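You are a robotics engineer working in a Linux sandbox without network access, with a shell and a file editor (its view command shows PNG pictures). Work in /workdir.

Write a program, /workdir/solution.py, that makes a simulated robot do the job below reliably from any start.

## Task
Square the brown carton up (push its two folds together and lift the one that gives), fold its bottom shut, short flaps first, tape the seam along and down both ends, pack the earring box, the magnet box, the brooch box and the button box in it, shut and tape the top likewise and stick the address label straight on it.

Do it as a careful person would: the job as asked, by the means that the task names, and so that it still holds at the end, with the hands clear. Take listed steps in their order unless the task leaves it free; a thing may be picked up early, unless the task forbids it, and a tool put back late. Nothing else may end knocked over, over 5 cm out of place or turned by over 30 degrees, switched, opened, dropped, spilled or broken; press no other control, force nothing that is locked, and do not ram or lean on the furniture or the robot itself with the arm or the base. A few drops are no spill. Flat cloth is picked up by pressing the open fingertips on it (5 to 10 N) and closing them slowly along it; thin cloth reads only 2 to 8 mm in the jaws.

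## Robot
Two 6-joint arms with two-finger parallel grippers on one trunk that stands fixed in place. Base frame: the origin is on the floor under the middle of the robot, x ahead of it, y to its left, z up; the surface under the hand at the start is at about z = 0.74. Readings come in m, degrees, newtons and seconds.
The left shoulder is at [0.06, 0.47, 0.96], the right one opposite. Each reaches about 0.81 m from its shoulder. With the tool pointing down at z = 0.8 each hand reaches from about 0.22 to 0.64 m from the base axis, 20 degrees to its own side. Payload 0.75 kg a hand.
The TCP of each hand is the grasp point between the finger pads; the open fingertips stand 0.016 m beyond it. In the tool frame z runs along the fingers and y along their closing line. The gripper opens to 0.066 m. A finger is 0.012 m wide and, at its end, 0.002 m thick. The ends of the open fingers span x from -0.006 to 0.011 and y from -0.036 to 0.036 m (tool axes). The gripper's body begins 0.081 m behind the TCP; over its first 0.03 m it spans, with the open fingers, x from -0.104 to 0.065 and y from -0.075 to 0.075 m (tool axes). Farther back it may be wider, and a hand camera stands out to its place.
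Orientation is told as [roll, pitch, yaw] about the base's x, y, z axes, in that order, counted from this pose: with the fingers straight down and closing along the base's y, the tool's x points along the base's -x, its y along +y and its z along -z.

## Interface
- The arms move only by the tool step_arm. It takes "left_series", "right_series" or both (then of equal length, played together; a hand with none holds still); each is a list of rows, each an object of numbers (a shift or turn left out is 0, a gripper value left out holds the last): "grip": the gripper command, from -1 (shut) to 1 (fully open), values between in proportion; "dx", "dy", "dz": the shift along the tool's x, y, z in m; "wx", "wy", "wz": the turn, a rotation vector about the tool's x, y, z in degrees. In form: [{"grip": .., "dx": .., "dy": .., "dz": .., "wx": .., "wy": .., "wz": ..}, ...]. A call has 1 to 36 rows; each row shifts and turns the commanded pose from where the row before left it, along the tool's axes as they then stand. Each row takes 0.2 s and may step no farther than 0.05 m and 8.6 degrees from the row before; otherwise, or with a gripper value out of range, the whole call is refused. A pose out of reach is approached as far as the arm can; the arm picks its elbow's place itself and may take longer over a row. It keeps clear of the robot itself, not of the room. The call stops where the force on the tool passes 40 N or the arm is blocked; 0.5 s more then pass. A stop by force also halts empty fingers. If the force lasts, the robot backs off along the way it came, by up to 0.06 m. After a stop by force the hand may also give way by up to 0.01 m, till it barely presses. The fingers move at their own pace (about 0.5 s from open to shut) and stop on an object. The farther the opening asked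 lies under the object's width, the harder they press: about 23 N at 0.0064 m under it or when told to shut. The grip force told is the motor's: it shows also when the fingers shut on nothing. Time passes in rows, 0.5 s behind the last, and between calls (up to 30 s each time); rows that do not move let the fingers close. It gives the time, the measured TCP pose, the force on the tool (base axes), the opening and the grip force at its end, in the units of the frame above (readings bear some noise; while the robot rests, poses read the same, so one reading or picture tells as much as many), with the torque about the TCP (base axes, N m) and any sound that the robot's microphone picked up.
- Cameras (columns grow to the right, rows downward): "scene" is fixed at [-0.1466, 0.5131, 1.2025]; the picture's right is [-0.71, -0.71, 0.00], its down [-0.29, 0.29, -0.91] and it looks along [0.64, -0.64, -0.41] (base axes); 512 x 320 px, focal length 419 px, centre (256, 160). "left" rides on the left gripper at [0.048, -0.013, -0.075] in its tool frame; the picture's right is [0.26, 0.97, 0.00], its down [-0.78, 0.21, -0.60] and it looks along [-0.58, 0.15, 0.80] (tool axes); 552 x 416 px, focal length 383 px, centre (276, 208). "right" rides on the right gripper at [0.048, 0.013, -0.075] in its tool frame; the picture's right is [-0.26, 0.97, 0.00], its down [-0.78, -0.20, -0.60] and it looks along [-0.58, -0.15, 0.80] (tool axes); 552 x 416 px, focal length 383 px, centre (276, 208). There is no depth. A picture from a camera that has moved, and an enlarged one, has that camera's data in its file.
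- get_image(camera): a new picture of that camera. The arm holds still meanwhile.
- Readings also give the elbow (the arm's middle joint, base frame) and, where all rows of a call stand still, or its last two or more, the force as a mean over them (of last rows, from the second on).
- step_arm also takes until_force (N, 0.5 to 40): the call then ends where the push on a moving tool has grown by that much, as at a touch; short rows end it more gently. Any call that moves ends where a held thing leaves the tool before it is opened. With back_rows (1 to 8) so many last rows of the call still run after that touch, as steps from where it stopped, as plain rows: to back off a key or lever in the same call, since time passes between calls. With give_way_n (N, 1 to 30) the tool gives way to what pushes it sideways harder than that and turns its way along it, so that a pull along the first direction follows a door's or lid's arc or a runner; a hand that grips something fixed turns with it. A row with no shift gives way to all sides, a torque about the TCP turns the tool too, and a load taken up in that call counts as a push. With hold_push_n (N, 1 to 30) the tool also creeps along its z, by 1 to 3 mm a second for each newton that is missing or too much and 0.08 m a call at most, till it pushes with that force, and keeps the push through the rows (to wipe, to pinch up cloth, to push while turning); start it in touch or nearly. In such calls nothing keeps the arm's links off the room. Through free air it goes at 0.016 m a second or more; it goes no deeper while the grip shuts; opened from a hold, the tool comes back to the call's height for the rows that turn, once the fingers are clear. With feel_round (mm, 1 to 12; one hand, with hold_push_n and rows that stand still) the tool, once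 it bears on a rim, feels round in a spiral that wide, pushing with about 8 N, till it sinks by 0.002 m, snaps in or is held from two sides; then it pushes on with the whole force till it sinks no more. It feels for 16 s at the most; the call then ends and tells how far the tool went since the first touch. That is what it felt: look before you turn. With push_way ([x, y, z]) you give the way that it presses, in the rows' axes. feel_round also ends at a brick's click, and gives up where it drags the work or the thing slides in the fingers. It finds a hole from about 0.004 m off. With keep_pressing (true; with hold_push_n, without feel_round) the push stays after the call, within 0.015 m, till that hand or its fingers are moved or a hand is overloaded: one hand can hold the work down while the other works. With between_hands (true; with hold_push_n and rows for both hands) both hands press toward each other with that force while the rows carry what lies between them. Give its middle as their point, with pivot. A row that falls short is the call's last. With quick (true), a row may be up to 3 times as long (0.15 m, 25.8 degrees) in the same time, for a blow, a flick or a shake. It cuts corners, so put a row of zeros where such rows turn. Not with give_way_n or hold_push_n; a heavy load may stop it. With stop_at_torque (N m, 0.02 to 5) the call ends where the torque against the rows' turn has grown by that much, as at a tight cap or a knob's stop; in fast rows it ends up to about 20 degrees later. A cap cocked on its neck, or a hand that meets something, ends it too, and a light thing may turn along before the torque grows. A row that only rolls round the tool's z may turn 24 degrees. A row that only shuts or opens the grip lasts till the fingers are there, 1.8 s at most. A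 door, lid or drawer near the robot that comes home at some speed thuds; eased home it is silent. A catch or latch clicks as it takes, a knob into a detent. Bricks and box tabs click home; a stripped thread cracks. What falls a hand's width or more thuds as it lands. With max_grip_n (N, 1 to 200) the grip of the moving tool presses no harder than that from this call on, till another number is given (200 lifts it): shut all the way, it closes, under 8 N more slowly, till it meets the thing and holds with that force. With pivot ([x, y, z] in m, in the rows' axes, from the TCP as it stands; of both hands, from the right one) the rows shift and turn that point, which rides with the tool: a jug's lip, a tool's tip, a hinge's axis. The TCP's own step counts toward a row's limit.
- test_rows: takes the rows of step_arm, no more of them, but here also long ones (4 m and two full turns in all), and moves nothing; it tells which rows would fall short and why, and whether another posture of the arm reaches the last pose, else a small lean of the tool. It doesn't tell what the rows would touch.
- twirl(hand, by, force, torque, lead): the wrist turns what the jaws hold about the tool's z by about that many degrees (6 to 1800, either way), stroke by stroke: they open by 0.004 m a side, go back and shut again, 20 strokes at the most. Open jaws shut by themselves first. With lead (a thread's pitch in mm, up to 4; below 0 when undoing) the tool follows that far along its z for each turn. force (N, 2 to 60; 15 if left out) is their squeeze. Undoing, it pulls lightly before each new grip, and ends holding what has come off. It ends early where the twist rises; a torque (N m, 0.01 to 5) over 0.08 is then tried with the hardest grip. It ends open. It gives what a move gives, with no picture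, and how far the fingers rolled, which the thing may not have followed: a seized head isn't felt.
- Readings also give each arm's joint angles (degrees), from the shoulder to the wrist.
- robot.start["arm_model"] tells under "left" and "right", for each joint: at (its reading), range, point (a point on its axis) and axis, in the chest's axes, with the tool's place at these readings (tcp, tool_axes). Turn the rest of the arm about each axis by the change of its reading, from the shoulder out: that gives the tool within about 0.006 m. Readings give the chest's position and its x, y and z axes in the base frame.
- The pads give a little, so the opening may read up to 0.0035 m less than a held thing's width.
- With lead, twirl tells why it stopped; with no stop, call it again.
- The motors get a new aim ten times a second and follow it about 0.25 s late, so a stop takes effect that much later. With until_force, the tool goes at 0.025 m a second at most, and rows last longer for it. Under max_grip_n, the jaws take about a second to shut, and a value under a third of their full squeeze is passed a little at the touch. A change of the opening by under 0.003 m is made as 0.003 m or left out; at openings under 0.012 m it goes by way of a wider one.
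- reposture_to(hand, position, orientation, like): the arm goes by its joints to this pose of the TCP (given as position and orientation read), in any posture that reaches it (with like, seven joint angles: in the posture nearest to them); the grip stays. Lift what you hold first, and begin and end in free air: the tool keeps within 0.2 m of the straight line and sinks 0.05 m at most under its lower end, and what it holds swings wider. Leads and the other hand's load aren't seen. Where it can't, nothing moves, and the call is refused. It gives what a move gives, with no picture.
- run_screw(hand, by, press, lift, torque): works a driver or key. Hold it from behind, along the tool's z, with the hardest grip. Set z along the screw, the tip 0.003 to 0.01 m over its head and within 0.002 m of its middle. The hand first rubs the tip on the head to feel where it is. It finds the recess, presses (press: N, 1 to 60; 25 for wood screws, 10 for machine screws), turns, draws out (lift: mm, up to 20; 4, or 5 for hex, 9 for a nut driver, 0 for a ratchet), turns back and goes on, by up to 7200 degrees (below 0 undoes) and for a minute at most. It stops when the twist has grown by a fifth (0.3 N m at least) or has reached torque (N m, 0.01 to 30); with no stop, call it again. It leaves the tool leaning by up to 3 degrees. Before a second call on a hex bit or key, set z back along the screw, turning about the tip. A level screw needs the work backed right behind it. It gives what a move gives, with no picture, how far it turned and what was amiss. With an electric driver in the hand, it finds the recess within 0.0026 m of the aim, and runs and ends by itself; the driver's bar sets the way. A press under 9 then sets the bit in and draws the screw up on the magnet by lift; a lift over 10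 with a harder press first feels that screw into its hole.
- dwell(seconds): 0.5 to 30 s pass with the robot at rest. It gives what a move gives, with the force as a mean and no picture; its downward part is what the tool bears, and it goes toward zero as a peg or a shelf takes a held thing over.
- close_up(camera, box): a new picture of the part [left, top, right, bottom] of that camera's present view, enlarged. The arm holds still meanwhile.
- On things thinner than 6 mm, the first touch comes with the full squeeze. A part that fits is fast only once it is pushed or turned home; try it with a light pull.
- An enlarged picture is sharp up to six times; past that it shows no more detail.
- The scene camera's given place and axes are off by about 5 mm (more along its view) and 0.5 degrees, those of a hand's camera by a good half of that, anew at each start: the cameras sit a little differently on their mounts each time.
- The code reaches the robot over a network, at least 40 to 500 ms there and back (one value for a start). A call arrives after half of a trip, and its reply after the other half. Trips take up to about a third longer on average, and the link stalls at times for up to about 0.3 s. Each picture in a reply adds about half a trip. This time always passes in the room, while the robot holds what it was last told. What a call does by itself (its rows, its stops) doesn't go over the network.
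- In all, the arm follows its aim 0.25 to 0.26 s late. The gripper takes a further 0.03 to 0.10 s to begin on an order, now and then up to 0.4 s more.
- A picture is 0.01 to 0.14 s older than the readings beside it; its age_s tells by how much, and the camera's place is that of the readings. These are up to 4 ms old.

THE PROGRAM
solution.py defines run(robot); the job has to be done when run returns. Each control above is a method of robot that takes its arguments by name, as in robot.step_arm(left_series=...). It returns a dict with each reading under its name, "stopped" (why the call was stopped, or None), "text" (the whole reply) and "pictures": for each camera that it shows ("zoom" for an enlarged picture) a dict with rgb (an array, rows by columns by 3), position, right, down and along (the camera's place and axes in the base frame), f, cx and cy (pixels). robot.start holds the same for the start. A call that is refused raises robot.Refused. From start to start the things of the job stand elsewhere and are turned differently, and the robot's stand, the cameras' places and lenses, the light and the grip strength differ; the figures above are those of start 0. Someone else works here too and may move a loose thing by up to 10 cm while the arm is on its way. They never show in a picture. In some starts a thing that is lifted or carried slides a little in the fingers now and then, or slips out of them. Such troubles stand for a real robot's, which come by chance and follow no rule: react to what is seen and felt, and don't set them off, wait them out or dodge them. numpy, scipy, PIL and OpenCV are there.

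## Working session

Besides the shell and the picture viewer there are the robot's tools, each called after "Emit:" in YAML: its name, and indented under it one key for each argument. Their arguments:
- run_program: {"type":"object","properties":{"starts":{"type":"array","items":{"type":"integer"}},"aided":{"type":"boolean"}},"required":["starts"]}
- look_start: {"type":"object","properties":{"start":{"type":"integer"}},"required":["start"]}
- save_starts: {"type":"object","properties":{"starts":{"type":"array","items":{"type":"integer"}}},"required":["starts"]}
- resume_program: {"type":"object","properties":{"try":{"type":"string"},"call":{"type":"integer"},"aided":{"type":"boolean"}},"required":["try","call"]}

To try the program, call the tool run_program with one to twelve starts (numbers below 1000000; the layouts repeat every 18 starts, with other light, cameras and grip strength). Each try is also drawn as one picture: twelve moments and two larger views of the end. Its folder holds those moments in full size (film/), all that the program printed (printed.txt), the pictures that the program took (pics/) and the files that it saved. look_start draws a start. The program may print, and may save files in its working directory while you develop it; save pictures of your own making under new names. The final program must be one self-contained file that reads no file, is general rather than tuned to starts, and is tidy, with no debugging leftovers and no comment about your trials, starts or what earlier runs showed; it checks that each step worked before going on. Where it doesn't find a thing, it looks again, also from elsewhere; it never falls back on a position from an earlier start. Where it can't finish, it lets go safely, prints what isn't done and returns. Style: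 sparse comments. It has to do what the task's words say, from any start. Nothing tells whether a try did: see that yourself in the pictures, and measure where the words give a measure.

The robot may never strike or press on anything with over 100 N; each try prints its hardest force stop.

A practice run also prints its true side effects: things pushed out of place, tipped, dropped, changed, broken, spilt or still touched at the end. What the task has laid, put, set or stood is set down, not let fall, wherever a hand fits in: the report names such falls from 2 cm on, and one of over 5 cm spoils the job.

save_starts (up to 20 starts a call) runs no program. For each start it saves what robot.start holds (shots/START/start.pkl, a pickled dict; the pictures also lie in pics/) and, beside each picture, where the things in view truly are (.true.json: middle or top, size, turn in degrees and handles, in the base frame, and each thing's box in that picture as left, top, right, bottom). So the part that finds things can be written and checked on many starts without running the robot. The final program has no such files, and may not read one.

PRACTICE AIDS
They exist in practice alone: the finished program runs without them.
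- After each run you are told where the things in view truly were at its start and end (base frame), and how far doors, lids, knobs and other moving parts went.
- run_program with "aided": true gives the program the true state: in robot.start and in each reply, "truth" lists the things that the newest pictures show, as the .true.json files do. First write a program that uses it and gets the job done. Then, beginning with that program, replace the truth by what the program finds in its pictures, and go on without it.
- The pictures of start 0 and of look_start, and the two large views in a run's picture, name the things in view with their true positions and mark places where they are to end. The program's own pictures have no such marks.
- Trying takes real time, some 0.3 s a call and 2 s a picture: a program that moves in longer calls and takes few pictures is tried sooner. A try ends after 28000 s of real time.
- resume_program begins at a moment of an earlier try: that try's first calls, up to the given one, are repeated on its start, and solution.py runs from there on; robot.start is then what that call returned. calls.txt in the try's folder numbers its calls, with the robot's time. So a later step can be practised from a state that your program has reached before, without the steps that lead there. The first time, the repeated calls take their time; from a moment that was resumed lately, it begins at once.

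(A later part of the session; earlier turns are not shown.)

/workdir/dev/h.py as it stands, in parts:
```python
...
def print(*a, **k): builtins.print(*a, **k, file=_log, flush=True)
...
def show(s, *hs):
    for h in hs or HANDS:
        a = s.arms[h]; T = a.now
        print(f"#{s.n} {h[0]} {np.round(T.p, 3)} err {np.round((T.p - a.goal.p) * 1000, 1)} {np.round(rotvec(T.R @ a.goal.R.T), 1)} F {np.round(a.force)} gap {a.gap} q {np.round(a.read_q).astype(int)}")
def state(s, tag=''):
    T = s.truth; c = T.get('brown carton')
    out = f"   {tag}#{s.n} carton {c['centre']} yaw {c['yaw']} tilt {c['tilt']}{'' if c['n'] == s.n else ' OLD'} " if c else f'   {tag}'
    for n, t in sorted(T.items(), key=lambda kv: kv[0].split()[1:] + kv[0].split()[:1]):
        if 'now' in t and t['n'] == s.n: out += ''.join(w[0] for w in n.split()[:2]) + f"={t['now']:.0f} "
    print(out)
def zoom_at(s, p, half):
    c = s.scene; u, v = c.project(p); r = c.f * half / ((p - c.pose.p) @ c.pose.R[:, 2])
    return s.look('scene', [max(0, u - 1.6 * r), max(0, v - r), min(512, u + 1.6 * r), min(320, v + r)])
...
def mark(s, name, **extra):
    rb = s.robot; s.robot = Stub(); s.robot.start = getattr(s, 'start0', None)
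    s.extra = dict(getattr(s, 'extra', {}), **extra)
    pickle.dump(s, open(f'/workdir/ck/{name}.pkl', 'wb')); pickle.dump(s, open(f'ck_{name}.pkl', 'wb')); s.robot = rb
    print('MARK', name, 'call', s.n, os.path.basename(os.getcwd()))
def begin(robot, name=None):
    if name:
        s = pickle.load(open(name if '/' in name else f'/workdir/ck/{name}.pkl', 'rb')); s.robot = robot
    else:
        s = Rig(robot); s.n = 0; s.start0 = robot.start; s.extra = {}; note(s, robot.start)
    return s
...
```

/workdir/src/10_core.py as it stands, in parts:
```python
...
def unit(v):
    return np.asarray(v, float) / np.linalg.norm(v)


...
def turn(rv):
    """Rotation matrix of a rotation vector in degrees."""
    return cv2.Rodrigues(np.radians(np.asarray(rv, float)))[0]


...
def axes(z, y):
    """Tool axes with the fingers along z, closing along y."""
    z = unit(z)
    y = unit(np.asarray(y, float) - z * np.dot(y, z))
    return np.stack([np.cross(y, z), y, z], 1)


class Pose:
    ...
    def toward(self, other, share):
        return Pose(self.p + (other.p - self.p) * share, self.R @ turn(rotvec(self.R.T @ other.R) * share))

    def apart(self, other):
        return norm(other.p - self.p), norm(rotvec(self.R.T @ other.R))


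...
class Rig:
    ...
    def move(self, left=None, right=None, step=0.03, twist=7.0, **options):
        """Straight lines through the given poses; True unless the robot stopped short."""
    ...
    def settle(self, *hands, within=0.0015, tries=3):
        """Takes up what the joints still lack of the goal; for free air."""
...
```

View /workdir/tmp/m.png

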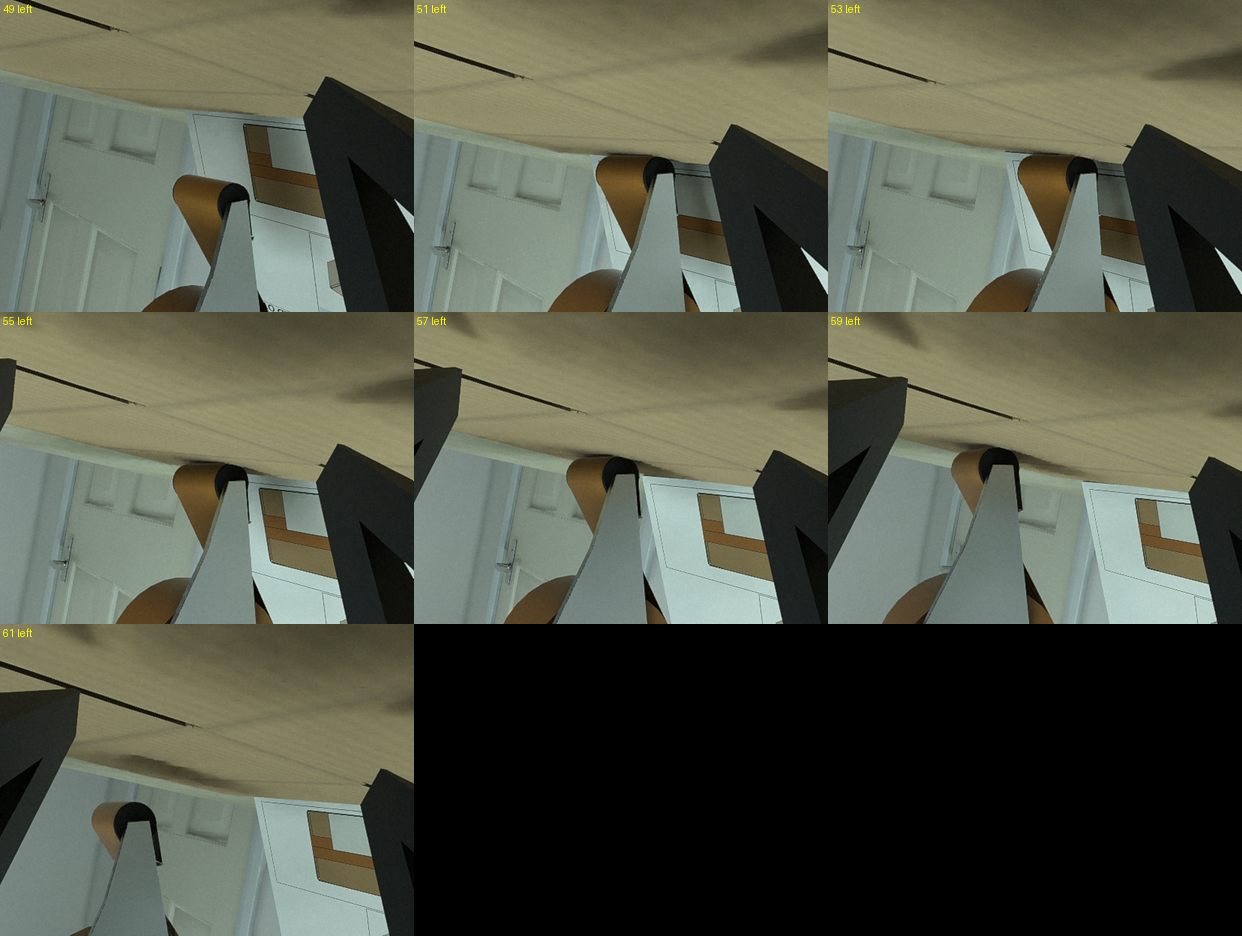

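View /workdir/runs/025_start1/film.png

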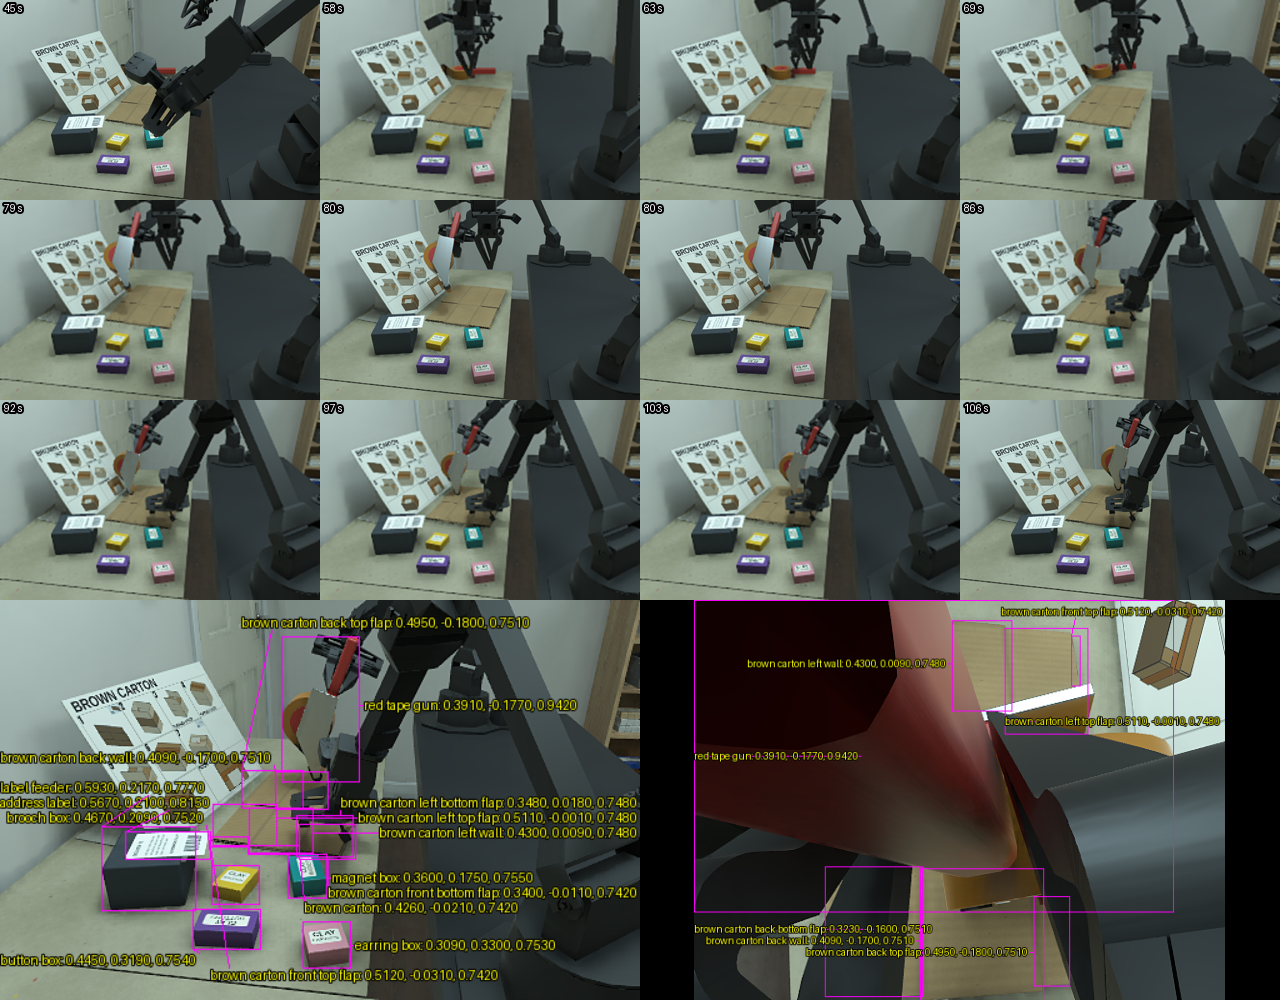

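```bash
cd /workdir; cat > solution.py <<'EOF'
import sys; sys.path.insert(0, '/workdir/dev')
from h import *
ROLLER = vec(0.134, -0.056, 0)
def gun(g, tag=''):
    t = g.truth['red tape gun']; G = g.right.now @ HOLD.inv
    print('  ', tag, t['centre'], t['yaw'], t['tilt'], t['foot_top_z'], t['handles'], 'pred', G.p, G @ vec(-0.094, -0.017, 0), 'roller', G @ ROLLER, [k for k in g.truth if 'tape' in k], g.truth['brown carton']['centre'])
HOLD = Pose((-0.053, -0.017, -0.005), turn(Y * -39) @ DOWN)
def use(p, E, d):
    a = np.radians(E); x = -d * np.cos(a) - Z * np.sin(a); z = np.cross(Z, d); R = np.stack([x, np.cross(z, x), z], 1)
    return Pose(p - R @ ROLLER, R) @ HOLD
def see(g, p):
    show(g, 'right'); zoom_at(g, p, 0.1); gun(g)
def run(robot):
    g = begin(robot, 'gun0')
    g.move(left=Pose((0.3, 0.4, 1.15), DOWN))
    for E, x0, x1 in ((45, 0.53, 0.45), (20, 0.55, 0.5), (100, 0.46, 0.38), (130, 0.38, 0.32), (140, 0.32, 0.38)):
        p = vec(x0, -0.18, 0.753 + 0.013); e = vec(x1, -0.18, 0.753 + 0.013)
        print('E', E)
        g.move(right=use(p + Z * 0.05, E, -X), step=0.02, twist=5, rest=2); g.settle('right')
        g.move(right=use(p - Z * 0.015, E, -X), step=0.008, rest=6); show(g, 'right')
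        g.move(right=use(e - Z * 0.015, E, -X), step=0.008, rest=2); see(g, vec(0.45, -0.18, 0.78))
        g.move(right=use(e + Z * 0.05, E, -X), step=0.008, rest=2)
    see(g, vec(0.45, -0.18, 0.78))
EOF
```

```text
(no output)
```

Emit:
resume_program:
  try: "024_start1"
  call: 44
  aided: true

```text
start 1: the program crashed; ended at 155 s after 35 calls; force stops 0; side effects: order gun is still touched; picture: runs/026_start1/film.png
truly, at the start (base frame, m): brown carton middle [0.426, -0.021, 0.742], turned -97.0 degrees; earring box middle [0.309, 0.33, 0.753], turned -161.0 degrees; brown carton inside top [0.384, -0.016, 0.818], turned -97.0 degrees; magnet box middle [0.36, 0.175, 0.755], turned -72.0 degrees; brooch box middle [0.467, 0.209, 0.752], turned 169.0 degrees; button box middle [0.445, 0.319, 0.754], turned 4.0 degrees; address label middle [0.567, 0.21, 0.815], turned -76.0 degrees; brown carton front bottom flap middle [0.34, -0.011, 0.742], turned to 0.0 degrees (shut 90.0, open 0.0); brown carton left bottom flap middle [0.348, 0.018, 0.748], turned to 0.0 degrees (shut 90.0, open 0.0); brown carton back bottom flap middle [0.323, -0.16, 0.751], turned to 0.0 degrees (shut 90.0, open 0.0); brown carton left wall middle [0.43, 0.009, 0.748], turned to 2.0 degrees (shut 90.0, open 0.0); brown carton back wall middle [0.409, -0.17, 0.751], turned to 178.0 degrees (shut 90.0, open 0.0); brown carton left top flap middle [0.511, -0.001, 0.748], turned to 0.0 degrees (shut 90.0, open 0.0); brown carton front top flap middle [0.512, -0.031, 0.742], turned to 0.0 degrees (shut 90.0, open 0.0); brown carton back top flap middle [0.495, -0.18, 0.751], turned to 0.0 degrees (shut 90.0, open 0.0); carton leaflet middle [0.684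, -0.096, 0.873], turned -101.0 degrees
truly, at the end (base frame, m): brown carton middle [0.319, 0.016, 0.742], turned -136.0 degrees; earring box middle [0.309, 0.33, 0.753], turned -161.0 degrees; brown carton inside top [0.29, 0.046, 0.819], turned -136.0 degrees; magnet box middle [0.361, 0.176, 0.755], turned -71.0 degrees; brooch box middle [0.467, 0.209, 0.752], turned 169.0 degrees; button box middle [0.445, 0.319, 0.754], turned 4.0 degrees; address label middle [0.567, 0.21, 0.815], turned -76.0 degrees; red tape gun middle [0.467, -0.175, 0.824], turned -177.0 degrees; carton leaflet middle [0.684, -0.096, 0.873], turned -101.0 degrees; brown carton front top flap middle [0.379, -0.046, 0.742], turned to 0.0 degrees (shut 90.0, open 0.0); brown carton left top flap middle [0.398, -0.023, 0.748], turned to 0.0 degrees (shut 90.0, open 0.0); brown carton back top flap middle [0.27, -0.15, 0.751], turned to 0.5 degrees (shut 90.0, open 0.0); brown carton right top flap middle [0.246, -0.168, 0.744], turned to -0.1 degrees (shut 90.0, open 0.0); brown carton left wall middle [0.341, 0.037, 0.748], turned to 2.0 degrees (shut 90.0, open 0.0); brown carton back wall middle [0.211, -0.088, 0.751], turned to 178.0 degrees (shut 90.0, open 0.0); brown carton left bottom flap middle [0.284, 0.096, 0.748], turned to 0.0 degrees (shut 90.0, open 0.0)
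truly, parts that move: brown carton front bottom flap turns from 90 (shut) to 0 (open) degrees: 0 at the start, 0 to 0 on the way, 0 at the end; brown carton left bottom flap turns from 90 (shut) to 0 (open) degrees: 0 at the start, 0 to 0 on the way, 0 at the end; brown carton back bottom flap turns from 90 (shut) to 0 (open) degrees: 0 at the start, 0 to 0 on the way, 0 at the end; brown carton left wall turns from 90 (shut) to 0 (open) degrees: 2 at the start, 2 to 2 on the way, 2 at the end; brown carton back wall turns from 90 (shut) to 0 (open) degrees: 178 at the start, 178 to 178 on the way, 178 at the end; brown carton left top flap turns from 90 (shut) to 0 (open) degrees: 0 at the start, 0 to 0 on the way, 0 at the end; brown carton front top flap turns from 90 (shut) to 0 (open) degrees: 0 at the start, 0 to 0 on the way, 0 at the end; brown carton back top flap turns from 90 (shut) to 0 (open) degrees: 0 at the start, 0 to 0.5 on the way, 0.5 at the end
Traceback (most recent call last):
  File "solution.py", line 21, in run
    g.move(right=use(e - Z * 0.015, E, -X), step=0.008, rest=2); see(g, vec(0.45, -0.18, 0.78))
    ~~~~~~^^^^^^^^^^^^^^^^^^^^^^^^^^^^^^^^^^^^^^^^^^^^^^^^^^^^^
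  File "m.py", line 256, in move
    return self.play(tracks, **options)
           ~~~~~~~~~^^^^^^^^^^^^^^^^^^^
  File "m.py", line 272, in play
    raise Trouble(f'a place is out of reach of the {h} arm')
m.Trouble: a place is out of reach of the right arm
```

```bash
cd /workdir; cat $(dev/L)/log.txt; dev/sv -c 3 -s 0.8 -6
```

```text
E 45
#50 r [ 0.426 -0.174  0.917] err [0.6 1.1 6.1] [ 0.2 -0.8  0.3] F [1. 1. 2.] gap 0.0218 q [ 26  13 129 126  35 -16]
#51 r [ 0.347 -0.174  0.915] err [1.6 0.7 3.9] [ 0.3 -0.6  0.3] F [ 10.   4. -12.] gap 0.0218 q [ 34   4 144 143  35 -28]
    [0.397, -0.176, 0.889] -2.0 89 [0.736, 1.041] [[0.318, -0.174, 0.942]] pred [ 0.3967 -0.179   0.8897] [ 0.3177 -0.1796  0.9433] roller [ 0.4531 -0.1779  0.7559] ['red tape gun'] [0.384, -0.006, 0.742]
E 20
#57 r [ 0.386 -0.177  0.852] err [-1.8 -2.   0.7] [0.1 0.2 0. ] F [-4. -4.  4.] gap 0.0218 q [ 33  30 141 163  67 -69]
#58 r [ 0.336 -0.175  0.851] err [-2.1  0.2 -0.4] [-0.1 -0.2  0.4] F [  5.   2. -16.] gap 0.0218 q [ 40  29 149 172  74 -72]
    [0.391, -0.177, 0.848] -1.0 89 [0.736, 0.959] [[0.297, -0.175, 0.863]] pred [ 0.3912 -0.1794  0.8492] [ 0.297  -0.1801  0.8651] roller [ 0.4982 -0.1788  0.751 ] ['red tape gun'] [0.384, -0.006, 0.742]
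E 100
#63 r [ 0.532 -0.172  0.938] err [1.5 3.1 9.2] [ 0.9  0.3 -0.7] F [5. 0. 7.] gap 0.0218 q [15 38 73 60 70 93]
#64 r [ 0.456 -0.173  0.937] err [4.8 2.3 8.8] [ 1.   0.4 -1.2] F [12.  3.  3.] gap 0.0218 q [18 24 96 64 62 86]
    [0.466, -0.174, 0.881] -175.0 89 [0.718, 1.044] [[0.467, -0.172, 0.976]] pred [ 0.4627 -0.1769  0.8819] [ 0.463  -0.1786  0.9774] roller [ 0.3834 -0.173   0.7603] ['red tape gun'] [0.346, 0.004, 0.742]
E 130
#71 r [ 0.532 -0.175  0.881] err [ 2.4  0.2 11.8] [ 0.4 -0.4 -0.8] F [-0.  0.  4.] gap 0.0218 q [ 13  57  52  63  90 116]
#72 r [ 0.476 -0.175  0.881] err [ 5.6 -0.  11.8] [ 1.  -0.4 -1.2] F [17.  2. -1.] gap 0.0218 q [ 15  45  76  64  82 106]
    [0.459, -0.176, 0.828] -179.0 89 [0.67, 0.986] [[0.506, -0.175, 0.911]] pred [ 0.4549 -0.1787  0.8292] [ 0.5017 -0.1811  0.9125] roller [ 0.3263 -0.1748  0.7617] ['red tape gun'] [0.319, 0.016, 0.742]
E 140
#79 r [ 0.495 -0.172  0.87 ] err [ 6.4  2.6 28.7] [ 2.   1.3 -1.7] F [-8. -4. 20.] gap 0.0222 q [ 14  55  63  67  92 117]
[52, 59, 65, 73]
```

View /workdir/tmp/m.png

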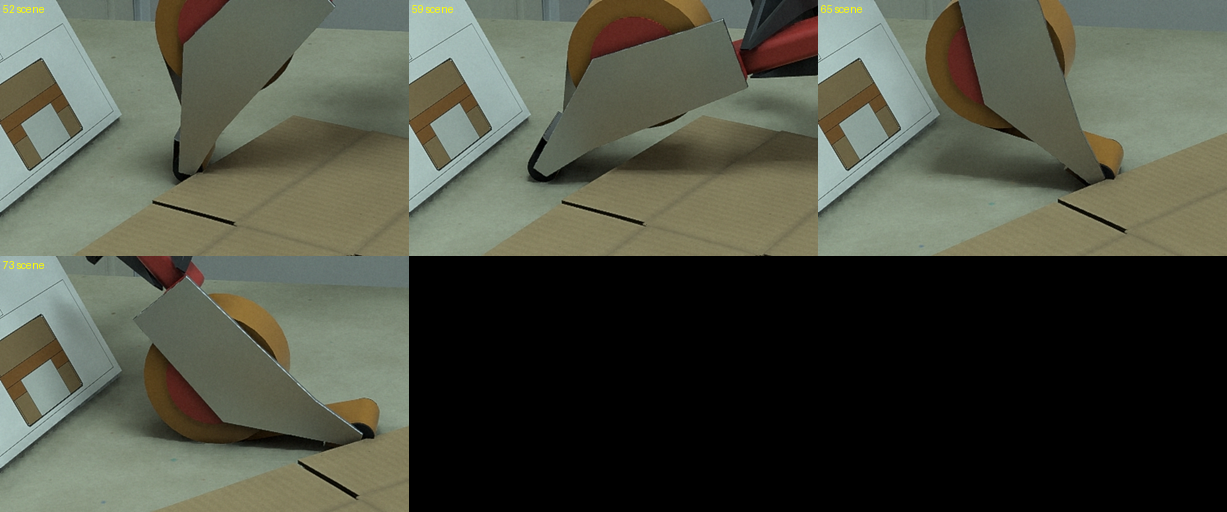

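```bash
cd /workdir
cat runs/019_start1/solution.py; echo ------; cat runs/021_start1/solution.py; cat runs/021_start1/log.txt | tail -22 | cut -c1-170
```

```text
import sys; sys.path.insert(0, '/workdir/dev')
from h import *
def run(robot):
    g = begin(robot, 'cal1')
    C = Pose((0.426, -0.021, TABLE + 0.003), turn(Z * -97)); u, v = C.R[:, 0], C.R[:, 1]
    t = np.radians(27); RL = axes(v * np.sin(t) - Z * np.cos(t), v)
    tipL = vec(0.003, -0.002, 0.016)
    def L(p): return Pose(p - RL @ tipL, RL)
    def tilt(t): t = np.radians(t); return axes(-u * np.sin(t) - Z * np.cos(t), -u)
    tipR = vec(0.003, -0.034, 0.016)
    def Rr(p, t=42): return Pose(p - tilt(t) @ tipR, tilt(t))
    V = -0.02; U = -0.01
    def rep():
        print(f'#{g.n} tips', np.round(C.inv @ (g.left.now @ tipL) * 1000, 1), np.round(C.inv @ (g.right.now @ tipR) * 1000, 1), 'F', g.left.force, g.right.force)
    g.move(left=L(C @ vec(U, -0.131, 0.12)), right=Rr(C @ vec(0.275, V, 0.12)), grip=dict(left=-1, right=1))
    g.move(left=L(C @ vec(U, -0.131, 0.02)), right=Rr(C @ vec(0.275, V, 0.02)), rest=1); rep()
    g.move(left=L(C @ vec(U, -0.131, 0.003)), right=Rr(C @ vec(0.27, V, 0.002)), rest=1); rep()
    g.move(left=L(C @ vec(U, -0.116, 0.003)), step=0.005, rest=1); rep(); g.look('left'); state(g)
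    g.move(left=L(C @ vec(U, -0.115, -0.005)), step=0.005, rest=1); rep(); g.look('left'); state(g)
    g.move(right=Rr(C @ vec(0.25, V, 0.002)), step=0.005, rest=1); rep()
    mark(g, 'sq0')
    def arc(a, rad=0.142): r = np.radians(a); return Rr(C @ vec(0.108 + rad * np.cos(r), V, 0.002 + rad * np.sin(r)), min(42 + a * 0.3, 65))
    at = 0
    for top in (25, 45, 65):
        g.move(right=[arc(a) for a in range(at + 5, top + 1, 5)], step=0.01, rest=1); rep()
        zoom_at(g, C @ vec(0.07, 0, 0.05), 0.16); state(g, 'held ')
        at = max(0, top - 45)
        g.move(right=[arc(a) for a in range(top - 5, at - 1, -5)], step=0.01, rest=1); rep()
        zoom_at(g, C @ vec(0.07, 0, 0.05), 0.16); state(g, 'free ')
    mark(g, 'sq1')
------
import sys; sys.path.insert(0, '/workdir/dev')
from h import *
def run(robot):
    g = begin(robot, 'sq1_019')
    C = Pose((0.442, -0.021, TABLE + 0.003), turn(Z * -94)); u, v = C.R[:, 0], C.R[:, 1]
    def left(t):
        t = np.radians(t); RL = axes(turn(Z * 5) @ u * np.sin(t) - Z * np.cos(t), turn(Z * 5) @ v)
        return axes(RL[:, 2], -RL[:, 1]) if RL[2, 0] > 0 else RL
    tipL = vec(0.009, 0, 0.016)
    def L(p, t=42): return Pose(p - left(t) @ tipL, left(t))
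    def tilt(t): t = np.radians(t); return axes(-u * np.sin(t) - Z * np.cos(t), -u)
    tipR = vec(0.003, -0.034, 0.016)
    def Rr(p, t=42): return Pose(p - tilt(t) @ tipR, tilt(t))
    V = -0.025
    def rep():
        print(f'#{g.n} tips', np.round(C.inv @ (g.left.now @ tipL) * 1000, 1), np.round(C.inv @ (g.right.now @ tipR) * 1000, 1), 'F', g.left.force, g.right.force)
    g.move(left=[g.left.goal + vec(-0.005, 0, 0.012), g.left.goal + vec(-0.02, 0.03, 0.12), L(C @ vec(-0.14, -0.06, 0.12)), L(C @ vec(-0.122, V, 0.03)), L(C @ vec(-0.116, V, 0.004))], rest=1); rep()
    g.move(right=[Rr(C @ vec(0.29, V, 0.04), 30), Rr(C @ vec(0.32, V, 0.07), 20)])
    g.move(left=[L(C @ vec(-0.065, V, 0.004))], rest=1); rep()
    zoom_at(g, C @ vec(0.07, 0, 0.05), 0.16); state(g)
    c = g.truth['brown carton']; C = Pose((*c['centre'][:2], TABLE + 0.003), turn(Z * c['yaw'])); u, v = C.R[:, 0], C.R[:, 1]
    g.move(left=L(C @ vec(-0.115, V, -0.002), 50), rest=1); rep()
    def arc(a, pre=0.008):
        r = np.radians(a); fold = vec(0.105 + 0.154 * np.cos(r), V, 0.004 + 0.154 * np.sin(r)); d = unit(fold - vec(-0.105, V, 0))
        return Rr(C @ (fold - pre * d + vec(-0.004, 0, -0.015)), 20)
    g.move(right=[arc(15, -0.02), arc(15, 0.005)], rest=1); rep()
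    mark(g, 'sq2a')
    at = 15
    for top in (40, 65, 90, 105):
        g.move(right=[arc(a) for a in range(at + 5, top + 1, 5)], step=0.015, rest=1); rep()
        zoom_at(g, C @ vec(0.07, 0, 0.07), 0.16); state(g, 'held ')
        if top == 90: g.call('dwell', seconds=20)
        at = max(15, top - 55)
        g.move(right=[arc(a, 0.004) for a in range(top - 5, at - 1, -5)], step=0.015, rest=1); rep()
        zoom_at(g, C @ vec(0.07, 0, 0.07), 0.16); state(g, 'free ')
    mark(g, 'sq2')
#54 tips [-65.2 -25.3   5.4] [320.4 -24.2  68.3] F [-8.8  9.2  5.8] [ 0.1 -0.3 -7.1]
   #55 carton [0.44, -0.061, 0.742] yaw -93.0 tilt 0 bb=1 fb=0 lb=1 rb=0 lt=0 rt=-0 bw=165 lw=15 rw=15 
#56 tips [-112.2  -23.6    1. ] [279.6 -29.3  69. ] F [ 2.4 -3.6  4.1] [ 1.6 -0.7 -6.9]
#57 tips [-113.6  -22.4    0.9] [248.  -21.3  28.8] F [ 2.  -1.1  6. ] [-8.8 -7.6  4.7]
MARK sq2a call 57 021_start1
#58 tips [-114.8  -21.9    0.8] [214.6 -23.6  83.3] F [0.7 0.6 6.6] [-0.3 -3.8 -7.3]
   held #59 carton [0.442, -0.056, 0.742] yaw -94.0 tilt 0 bb=1 lb=1 rb=0 bt=0 lt=0 rt=-0 bw=139 lw=41 rw=41 
#60 tips [-114.8  -21.9    0.8] [244.3 -23.3  29.7] F [ 0.9 -1.1  6.6] [2.1 0.4 4.5]
   free #61 carton [0.442, -0.056, 0.742] yaw -94.0 tilt 0 bb=1 fb=0 lb=1 rb=0 bt=0 rt=-0 bw=164 lw=16 rw=16 
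#62 tips [-115.   -21.9    0.8] [160.4 -21.7 127.6] F [0.4 1.6 7.8] [-8.9 -8.1 -0.6]
   held #63 carton [0.443, -0.058, 0.746] yaw -93.0 tilt 2 bb=1 lb=1 rb=0 bt=0 lt=0 rt=-0 bw=115 lw=65 rw=65 
#64 tips [-115.   -21.9    0.8] [245.4 -24.1  29.5] F [2.7 1.1 6.5] [2.1 0.5 4.7]
   free #65 carton [0.443, -0.056, 0.742] yaw -93.0 tilt 0 bb=1 fb=0 lb=1 rb=0 bt=0 rt=-0 bw=162 lw=18 rw=18 
#66 tips [-116.1  -21.1    0.8] [ 94.4 -22.7 140.5] F [1.1 2.  7.4] [-9.9 -9.1 -0.3]
   held #67 carton [0.444, -0.06, 0.746] yaw -93.0 tilt 2 bb=1 fb=0 lb=1 rb=0 lt=0 rt=-0 bw=84 lw=96 rw=96 
#69 tips [-114.9  -22.1    0.7] [223.5 -25.3  77.1] F [0.  0.8 6.9] [2.1 1.1 4. ]
   free #70 carton [0.444, -0.058, 0.742] yaw -93.0 tilt 0 bb=1 fb=0 lb=1 rb=0 bt=0 rt=-0 bw=142 lw=38 rw=38 
#71 tips [-121.9  -15.1    1.1] [ 73.8 -13.2 130.8] F [-0.6 11.1  7.4] [-10.8 -24.1  -1.1]
   held #72 carton [0.453, -0.059, 0.742] yaw -91.0 tilt 0 bb=1 lb=1 rb=0 bt=0 lt=0 rt=-0 bw=73 lw=107 rw=107 
#73 tips [-116.8  -19.1    2.5] [195.6 -25.  103.2] F [0.8 3.1 7.8] [11.7  6.  -3.4]
   free #74 carton [0.45, -0.06, 0.757] yaw -93.0 tilt 8 fb=1 lb=1 rb=0 ft=0 lt=0 rt=-0 bw=83 lw=97 rw=97 
MARK sq2 call 74 021_start1
```

```bash
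cd /workdir; cat > solution.py <<'EOF'
import sys; sys.path.insert(0, '/workdir/dev')
from h import *
def run(robot):
    g = begin(robot, 'sq2a_021')
    C = Pose((0.442, -0.056, TABLE + 0.003), turn(Z * -94)); u, v = C.R[:, 0], C.R[:, 1]
    def tilt(t): t = np.radians(t); return axes(-u * np.sin(t) - Z * np.cos(t), -u)
    V = -0.025
    def fold(a): r = np.radians(a); return vec(0.107 + 0.152 * np.cos(r), V, 0.005 + 0.15 * np.sin(r))
    def outer(p, t, gap): return Pose(C @ p - tilt(t) @ vec(0.003, -gap / 2, 0.016), tilt(t))
    def inner(p, t, gap): return Pose(C @ p - tilt(t) @ vec(0.003, gap / 2, 0.016), tilt(t))
    def rep(tag):
        show(g, 'right'); zoom_at(g, C @ vec(0.0, 0, 0.07), 0.16); state(g, tag)
    def arc(a, pre=0.006):
        f = fold(a); d = unit(f - vec(-0.105, V, 0))
        return outer(f - pre * d + vec(-0.006, 0, -0.015), 28, 0.045)
    g.move(right=[arc(a) for a in range(15, 81, 5)], step=0.015, grip=0.045 / 0.033 - 1, rest=1); rep('80 ')
    P = lambda a, pre: inner(fold(a) + vec(-0.046 + max(a - 95, 0) * 0.0005, 0, -pre), 28, 0.045)
    g.move(right=[P(83, 0.006)], step=0.005, rest=1); rep('press ')
    g.move(left=[g.left.goal + vec(0, 0.05, 0.03), g.left.goal + vec(-0.03, 0.2, 0.2)]); rep('alone ')
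    at = 85
    for top in (125, 135, 145):
        g.move(right=[P(a, 0.006) for a in range(at, top + 1, 5)], step=0.015, rest=1); rep('held ')
        at = top - 55
        g.move(right=[P(a, 0.004) for a in range(top, at - 1, -5)], step=0.015, rest=1); rep('back ')
    g.move(right=g.right.goal + vec(0, -0.01, 0.05)); rep('free ')
    mark(g, 'sq4')
EOF
```

```text
(no output)
```

Emit:
resume_program:
  try: "021_start1"
  call: 57
  aided: true

```text
start 1: the program ran to its end; ended at 147 s after 20 calls; force stops 0; side effects: none; picture: runs/027_start1/film.png
truly, at the start (base frame, m): brown carton middle [0.426, -0.021, 0.742], turned -97.0 degrees; earring box middle [0.309, 0.33, 0.753], turned -161.0 degrees; brown carton inside top [0.384, -0.016, 0.818], turned -97.0 degrees; magnet box middle [0.36, 0.175, 0.755], turned -72.0 degrees; brooch box middle [0.467, 0.209, 0.752], turned 169.0 degrees; button box middle [0.445, 0.319, 0.754], turned 4.0 degrees; address label middle [0.567, 0.21, 0.815], turned -76.0 degrees; brown carton front bottom flap middle [0.34, -0.011, 0.742], turned to 0.0 degrees (shut 90.0, open 0.0); brown carton left bottom flap middle [0.348, 0.018, 0.748], turned to 0.0 degrees (shut 90.0, open 0.0); brown carton back bottom flap middle [0.323, -0.16, 0.751], turned to 0.0 degrees (shut 90.0, open 0.0); brown carton left wall middle [0.43, 0.009, 0.748], turned to 2.0 degrees (shut 90.0, open 0.0); brown carton back wall middle [0.409, -0.17, 0.751], turned to 178.0 degrees (shut 90.0, open 0.0); brown carton left top flap middle [0.511, -0.001, 0.748], turned to 0.0 degrees (shut 90.0, open 0.0); brown carton front top flap middle [0.512, -0.031, 0.742], turned to 0.0 degrees (shut 90.0, open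 0.0); brown carton back top flap middle [0.495, -0.18, 0.751], turned to 0.0 degrees (shut 90.0, open 0.0); carton leaflet middle [0.684, -0.096, 0.873], turned -101.0 degrees
truly, at the end (base frame, m): brown carton middle [0.445, -0.046, 0.742], turned -93.0 degrees; earring box middle [0.309, 0.33, 0.753], turned -161.0 degrees; magnet box middle [0.36, 0.175, 0.755], turned -72.0 degrees; brooch box middle [0.467, 0.209, 0.752], turned 169.0 degrees; button box middle [0.445, 0.319, 0.754], turned 4.0 degrees; address label middle [0.567, 0.21, 0.815], turned -76.0 degrees; brown carton back wall middle [0.445, -0.047, 0.895], turned to 90.8 degrees (shut 90.0, open 0.0); brown carton right wall middle [0.438, -0.153, 0.819], turned to 89.2 degrees (shut 90.0, open 0.0); brown carton back bottom flap middle [0.358, -0.042, 0.895], turned to 0.9 degrees (shut 90.0, open 0.0); brown carton right bottom flap middle [0.356, -0.148, 0.818], turned to 0.1 degrees (shut 90.0, open 0.0); brown carton back top flap middle [0.531, -0.053, 0.895], turned to 0.0 degrees (shut 90.0, open 0.0); brown carton right top flap middle [0.521, -0.158, 0.818], turned to -0.0 degrees (shut 90.0, open 0.0); brown carton front bottom flap middle [0.358, -0.041, 0.742], turned to 0.2 degrees (shut 90.0, open 0.0); brown carton left wall middle [0.451, 0.06, 0.819], turned to 89.2 degrees (shut 90.0, open 0.0); brown carton left bottom flap middle [0.369, 0.064, 0.819], turned to 0.8 degrees (shut 90.0, open 0.0); brown carton front top flap middle [0.531, -0.051, 0.742], turned to 0.1 degrees (shut 90.0, open 0.0)
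truly, parts that move: brown carton front bottom flap turns from 90 (shut) to 0 (open) degrees: 0 at the start, -0.3 to 0.2 on the way, 0.2 at the end; brown carton left bottom flap turns from 90 (shut) to 0 (open) degrees: 0 at the start, 0 to 1.6 on the way, 0.8 at the end; brown carton back bottom flap turns from 90 (shut) to 0 (open) degrees: 0 at the start, 0 to 1 on the way, 0.9 at the end; brown carton left wall turns from 90 (shut) to 0 (open) degrees: 2 at the start, 2 to 135 on the way, 89.2 at the end; brown carton back wall turns from 90 (shut) to 0 (open) degrees: 178 at the start, 45 to 178 on the way, 90.8 at the end; brown carton left top flap turns from 90 (shut) to 0 (open) degrees: 0 at the start, 0 to 0 on the way, 0 at the end; brown carton front top flap turns from 90 (shut) to 0 (open) degrees: 0 at the start, 0 to 0.1 on the way, 0.1 at the end; brown carton back top flap turns from 90 (shut) to 0 (open) degrees: 0 at the start, 0 to 0 on the way, 0 at the end
```

```bash
cd /workdir; cat $(dev/L)/log.txt; dev/sv -c 4 -s 0.6 -10
```

```text
#58 r [ 0.415 -0.166  0.904] err [ 2.7 -1.6  2.2] [ 0.  -0.4 -0.5] F [-9. -7.  2.] gap 0.0468 q [ 30  17 103  35  46  18]
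   80 #59 carton [0.444, -0.058, 0.743] yaw -93.0 tilt 0 bb=1 fb=0 lb=1 rb=0 lt=0 rt=-0 bw=95 lw=85 rw=85 
#60 r [ 0.415 -0.16   0.903] err [2.8 0.7 8.2] [ 0.8 -0.5 -0.4] F [-6. -6.  9.] gap 0.0464 q [ 31  17 103  36  45  18]
   press #61 carton [0.444, -0.058, 0.742] yaw -93.0 tilt 0 bb=1 fb=0 lb=1 rb=0 lt=0 rt=-0 bw=92 lw=88 rw=88 
#62 r [ 0.415 -0.159  0.903] err [2.8 1.6 8.4] [ 0.7 -0.7 -0.4] F [-5. -5. 10.] gap 0.0464 q [ 31  18 103  36  45  18]
   alone #63 carton [0.444, -0.058, 0.742] yaw -93.0 tilt 0 bb=1 fb=0 rb=0 bt=0 ft=0 rt=-0 bw=92 lw=88 rw=88 
#64 r [ 0.421 -0.07   0.873] err [2.5 0.9 4.6] [ 0.2 -0.3 -0.3] F [-9. -9.  4.] gap 0.0449 q [40 30 88 32 43 30]
   held #65 carton [0.445, -0.048, 0.742] yaw -94.0 tilt 0 bb=1 fb=0 rb=0 bt=0 ft=0 rt=-0 bw=52 lw=128 rw=128 
#66 r [ 0.411 -0.189  0.9  ] err [ 1.   5.  11.8] [ 1.3 -0.9  0.3] F [4. 3. 9.] gap 0.0456 q [ 27  15 108  38  45  11]
   back #67 carton [0.443, -0.05, 0.742] yaw -94.0 tilt 0 bb=1 fb=0 rb=0 bt=0 ft=0 rt=-0 bw=100 lw=80 rw=80 
#68 r [ 0.423 -0.055  0.862] err [ 3.4  0.1 10. ] [ 0.6 -0.7 -0.2] F [ -9. -10.   8.] gap 0.0449 q [41 33 86 32 42 30]
   held #69 carton [0.446, -0.045, 0.742] yaw -94.0 tilt 0 bb=1 fb=0 rb=0 bt=0 ft=0 rt=-0 bw=45 lw=135 rw=135 
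#70 r [ 0.413 -0.166  0.903] err [0.9 3.3 7.7] [ 1.  -0.7 -0.1] F [8. 6. 4.] gap 0.0456 q [ 30  17 104  36  45  16]
   back #71 carton [0.444, -0.048, 0.742] yaw -94.0 tilt 0 bb=1 fb=0 rb=0 bt=0 ft=0 rt=-0 bw=90 lw=90 rw=90 
#72 r [ 0.43  -0.039  0.861] err [ 9.4  4.  29. ] [ 2.7 -1.7 -1.2] F [-12. -16.  22.] gap 0.0445 q [42 35 83 33 40 30]
   held #73 carton [0.453, -0.027, 0.742] yaw -94.0 tilt 0 bb=1 fb=0 rb=0 bt=0 ft=0 rt=-0 bw=45 lw=135 rw=135 
#74 r [ 0.416 -0.141  0.901] err [1.8 2.1 3.7] [ 0.6 -0.  -0. ] F [10.  7. -1.] gap 0.0452 q [33 20 99 35 46 21]
   back #75 carton [0.445, -0.046, 0.742] yaw -93.0 tilt 0 bb=1 fb=0 rb=0 bt=0 ft=0 rt=-0 bw=80 lw=100 rw=100 
#76 r [ 0.415 -0.152  0.944] err [ 0.7  0.8 -3.3] [-0.1  0.1 -0.4] F [ 0.  1. -7.] gap 0.0449 q [32 15 97 31 52 25]
   free #77 carton [0.445, -0.046, 0.742] yaw -93.0 tilt 0 bb=1 fb=0 lb=1 rb=0 bt=0 rt=-0 bw=91 lw=89 rw=89 
MARK sq4 call 77 027_start1
[59, 61, 63, 65, 67, 69, 71, 73, 75, 77]
```

View /workdir/tmp/m.png

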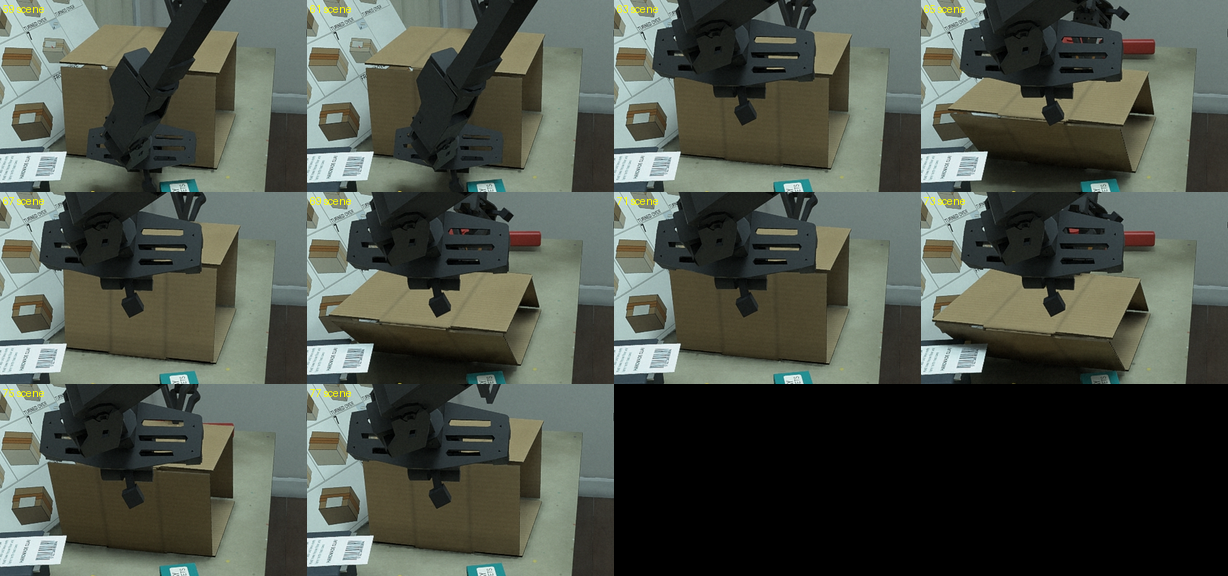

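```bash
cd /workdir
cat > dev/x.py <<'EOF'
from h import *
def clasp(B, w, squeeze, tau=35, half=0.107):
    """hands on the two end walls of box frame B (x = long axis, left hand at -x)"""
    u = B.R[:, 0]; t = np.radians(tau); out = {}
    for h, s in (('left', 1), ('right', -1)):
        z = s * u * np.cos(t) + w * np.sin(t); x = w * np.cos(t) - s * u * np.sin(t)
        R = np.stack([x, np.cross(z, x), z], 1)
        out[h] = Pose(B.p - s * u * (half - squeeze) - R @ vec(-0.003, 0, 0.016), R)
    return out
def carry(g, path, w, sq=0.005, tau=35, peek=None):
    B = path[0]; far = clasp(B, w, -0.03, tau); on = clasp(B, w, sq, tau)
    g.move(**{h: [far[h] + Z * 0.12, far[h]] for h in HANDS}, grip=1, rest=1); g.settle(*HANDS)
    g.move(**on, step=0.008, rest=1); show(g)
    rel = {h: B.inv @ on[h] for h in HANDS}
    for to in path[1:]:
        n = max(1, int(max(B.apart(to)[0] / 0.02, B.apart(to)[1] / 5)))
        g.move(**{h: [B.toward(to, (k + 1) / n) @ rel[h] for k in range(n)] for h in HANDS}, step=0.02, rest=1); B = to
        if peek: peek(B)
    off = {h: B @ path[0].inv @ far[h] for h in HANDS}
    g.move(**off, step=0.008); g.move(**{h: off[h] + Z * 0.1 + B.R[:, 0] * (-0.02 if h == 'left' else 0.02) for h in HANDS})
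EOF
cat > solution.py <<'EOF'
import sys; sys.path.insert(0, '/workdir/dev')
from x import *
def run(robot):
    g = begin(robot, 'sq4')
    B = Pose((0.445, -0.046, TABLE + 0.002 + 0.0785), turn(Z * -93)); u, v = B.R[:, 0], B.R[:, 1]
    def peek(B): show(g); zoom_at(g, B.p, 0.2); state(g)
    def at(p, yaw, roll): return Pose(p, turn(Z * yaw) @ turn(X * roll))
    g.move(right=g.right.goal + vec(0, -0.12, 0.05))
    top = vec(0.40, -0.02, TABLE + 0.165); stand = vec(0.40, -0.02, TABLE + 0.002 + 0.124)
    carry(g, [B, B + Z * 0.03, at(top, -85, -45), at(stand + Z * 0.02, -80, -90), at(stand, -80, -90)], turn(u * 60) @ -Z, peek=peek)
    peek(B); mark(g, 'up0')
    B = at(stand, -80, 0); u = B.R[:, 0]
    carry(g, [B, B + Z * 0.015, at(stand + Z * 0.015 + vec(-0.01, 0.02, 0), -40, 0), at(stand + vec(-0.01, 0.02, 0), -40, 0)], turn(u * 50) @ -Z)
    peek(B); mark(g, 'up1')
EOF
```

```text
(no output)
```

Emit:
resume_program:
  try: "027_start1"
  call: 77
  aided: true

```text
start 1: the program crashed; ended at 149 s after 1 calls; force stops 0; side effects: none; picture: runs/028_start1/film.png
truly, at the start (base frame, m): brown carton middle [0.426, -0.021, 0.742], turned -97.0 degrees; earring box middle [0.309, 0.33, 0.753], turned -161.0 degrees; brown carton inside top [0.384, -0.016, 0.818], turned -97.0 degrees; magnet box middle [0.36, 0.175, 0.755], turned -72.0 degrees; brooch box middle [0.467, 0.209, 0.752], turned 169.0 degrees; button box middle [0.445, 0.319, 0.754], turned 4.0 degrees; address label middle [0.567, 0.21, 0.815], turned -76.0 degrees; brown carton front bottom flap middle [0.34, -0.011, 0.742], turned to 0.0 degrees (shut 90.0, open 0.0); brown carton left bottom flap middle [0.348, 0.018, 0.748], turned to 0.0 degrees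 (shut 90.0, open 0.0); brown carton back bottom flap middle [0.323, -0.16, 0.751], turned to 0.0 degrees (shut 90.0, open 0.0); brown carton left wall middle [0.43, 0.009, 0.748], turned to 2.0 degrees (shut 90.0, open 0.0); brown carton back wall middle [0.409, -0.17, 0.751], turned to 178.0 degrees (shut 90.0, open 0.0); brown carton left top flap middle [0.511, -0.001, 0.748], turned to 0.0 degrees (shut 90.0, open 0.0); brown carton front top flap middle [0.512, -0.031, 0.742], turned to 0.0 degrees (shut 90.0, open 0.0); brown carton back top flap middle [0.495, -0.18, 0.751], turned to 0.0 degrees (shut 90.0, open 0.0); carton leaflet middle [0.684, -0.096, 0.873], turned -101.0 degrees
truly, at the end (base frame, m): brown carton middle [0.445, -0.046, 0.742], turned -93.0 degrees; earring box middle [0.309, 0.33, 0.753], turned -161.0 degrees; magnet box middle [0.36, 0.175, 0.755], turned -72.0 degrees; brooch box middle [0.467, 0.209, 0.752], turned 169.0 degrees; button box middle [0.445, 0.319, 0.754], turned 4.0 degrees; address label middle [0.567, 0.21, 0.815], turned -76.0 degrees; brown carton right wall middle [0.438, -0.153, 0.819], turned to 89.2 degrees (shut 90.0, open 0.0); brown carton right bottom flap middle [0.356, -0.148, 0.818], turned to 0.1 degrees (shut 90.0, open 0.0); brown carton right top flap middle [0.521, -0.158, 0.818], turned to -0.0 degrees (shut 90.0, open 0.0); brown carton back wall middle [0.445, -0.047, 0.895], turned to 90.8 degrees (shut 90.0, open 0.0); brown carton left bottom flap middle [0.369, 0.064, 0.819], turned to 0.8 degrees (shut 90.0, open 0.0); brown carton back bottom flap middle [0.358, -0.042, 0.895], turned to 0.9 degrees (shut 90.0, open 0.0); brown carton left wall middle [0.451, 0.06, 0.819], turned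 to 89.2 degrees (shut 90.0, open 0.0); brown carton back top flap middle [0.531, -0.053, 0.895], turned to 0.0 degrees (shut 90.0, open 0.0); label feeder middle [0.593, 0.217, 0.777], turned -76.0 degrees; brown carton left top flap middle [0.533, 0.054, 0.819], turned to 1.4 degrees (shut 90.0, open 0.0)
truly, parts that move: brown carton front bottom flap turns from 90 (shut) to 0 (open) degrees: 0 at the start, 0 to 0.2 on the way, 0.2 at the end; brown carton left bottom flap turns from 90 (shut) to 0 (open) degrees: 0 at the start, 0 to 0.8 on the way, 0.8 at the end; brown carton back bottom flap turns from 90 (shut) to 0 (open) degrees: 0 at the start, 0 to 0.9 on the way, 0.9 at the end; brown carton left wall turns from 90 (shut) to 0 (open) degrees: 2 at the start, 2 to 135 on the way, 89.2 at the end; brown carton back wall turns from 90 (shut) to 0 (open) degrees: 178 at the start, 45 to 178 on the way, 90.8 at the end; brown carton left top flap turns from 90 (shut) to 0 (open) degrees: 0 at the start, 0 to 1.4 on the way, 1.4 at the end; brown carton front top flap turns from 90 (shut) to 0 (open) degrees: 0 at the start, 0 to 0.1 on the way, 0.1 at the end; brown carton back top flap turns from 90 (shut) to 0 (open) degrees: 0 at the start, 0 to 0 on the way, 0 at the end
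Traceback (most recent call last):
  File "solution.py", line 10, in run
    carry(g, [B, B + Z * 0.03, at(top, -85, -45), at(stand + Z * 0.02, -80, -90), at(stand, -80, -90)], turn(u * 60) @ -Z, peek=peek)
    ~~~~~^^^^^^^^^^^^^^^^^^^^^^^^^^^^^^^^^^^^^^^^^^^^^^^^^^^^^^^^^^^^^^^^^^^^^^^^^^^^^^^^^^^^^^^^^^^^^^^^^^^^^^^^^^^^^^^^^^^^^^^^^^^^
  File "/workdir/dev/x.py", line 12, in carry
    g.move(**{h: [far[h] + Z * 0.12, far[h]] for h in HANDS}, grip=1, rest=1); g.settle(*HANDS)
    ~~~~~~^^^^^^^^^^^^^^^^^^^^^^^^^^^^^^^^^^^^^^^^^^^^^^^^^^^^^^^^^^^^^^^^^^^
  File "m.py", line 256, in move
    return self.play(tracks, **options)
           ~~~~~~~~~^^^^^^^^^^^^^^^^^^^
  File "m.py", line 272, in play
    raise Trouble(f'a place is out of reach of the {h} arm')
m.Trouble: a place is out of reach of the left arm
```

```bash
cd /workdir; cat $(dev/L)/log.txt; dev/sv -c 3 -s 0.7 -6
```

```text
[]Traceback (most recent call last):
  File "/workdir/dev/sv", line 9, in <module>
    print(ks[-30:]);sheet([V[k] for k in sel],int(o['-c']),float(o['-s']))
                    ~~~~~^^^^^^^^^^^^^^^^^^^^^^^^^^^^^^^^^^^^^^^^^^^^^^^^^
  File "/workdir/dev/h.py", line 73, in sheet
    w = max(i.width for i in L); rows = [L[i:i + cols] for i in range(0, len(L), cols)]; hs = [max(i.height for i in r) for r in rows]
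ValueError: max() iterable argument is empty
```

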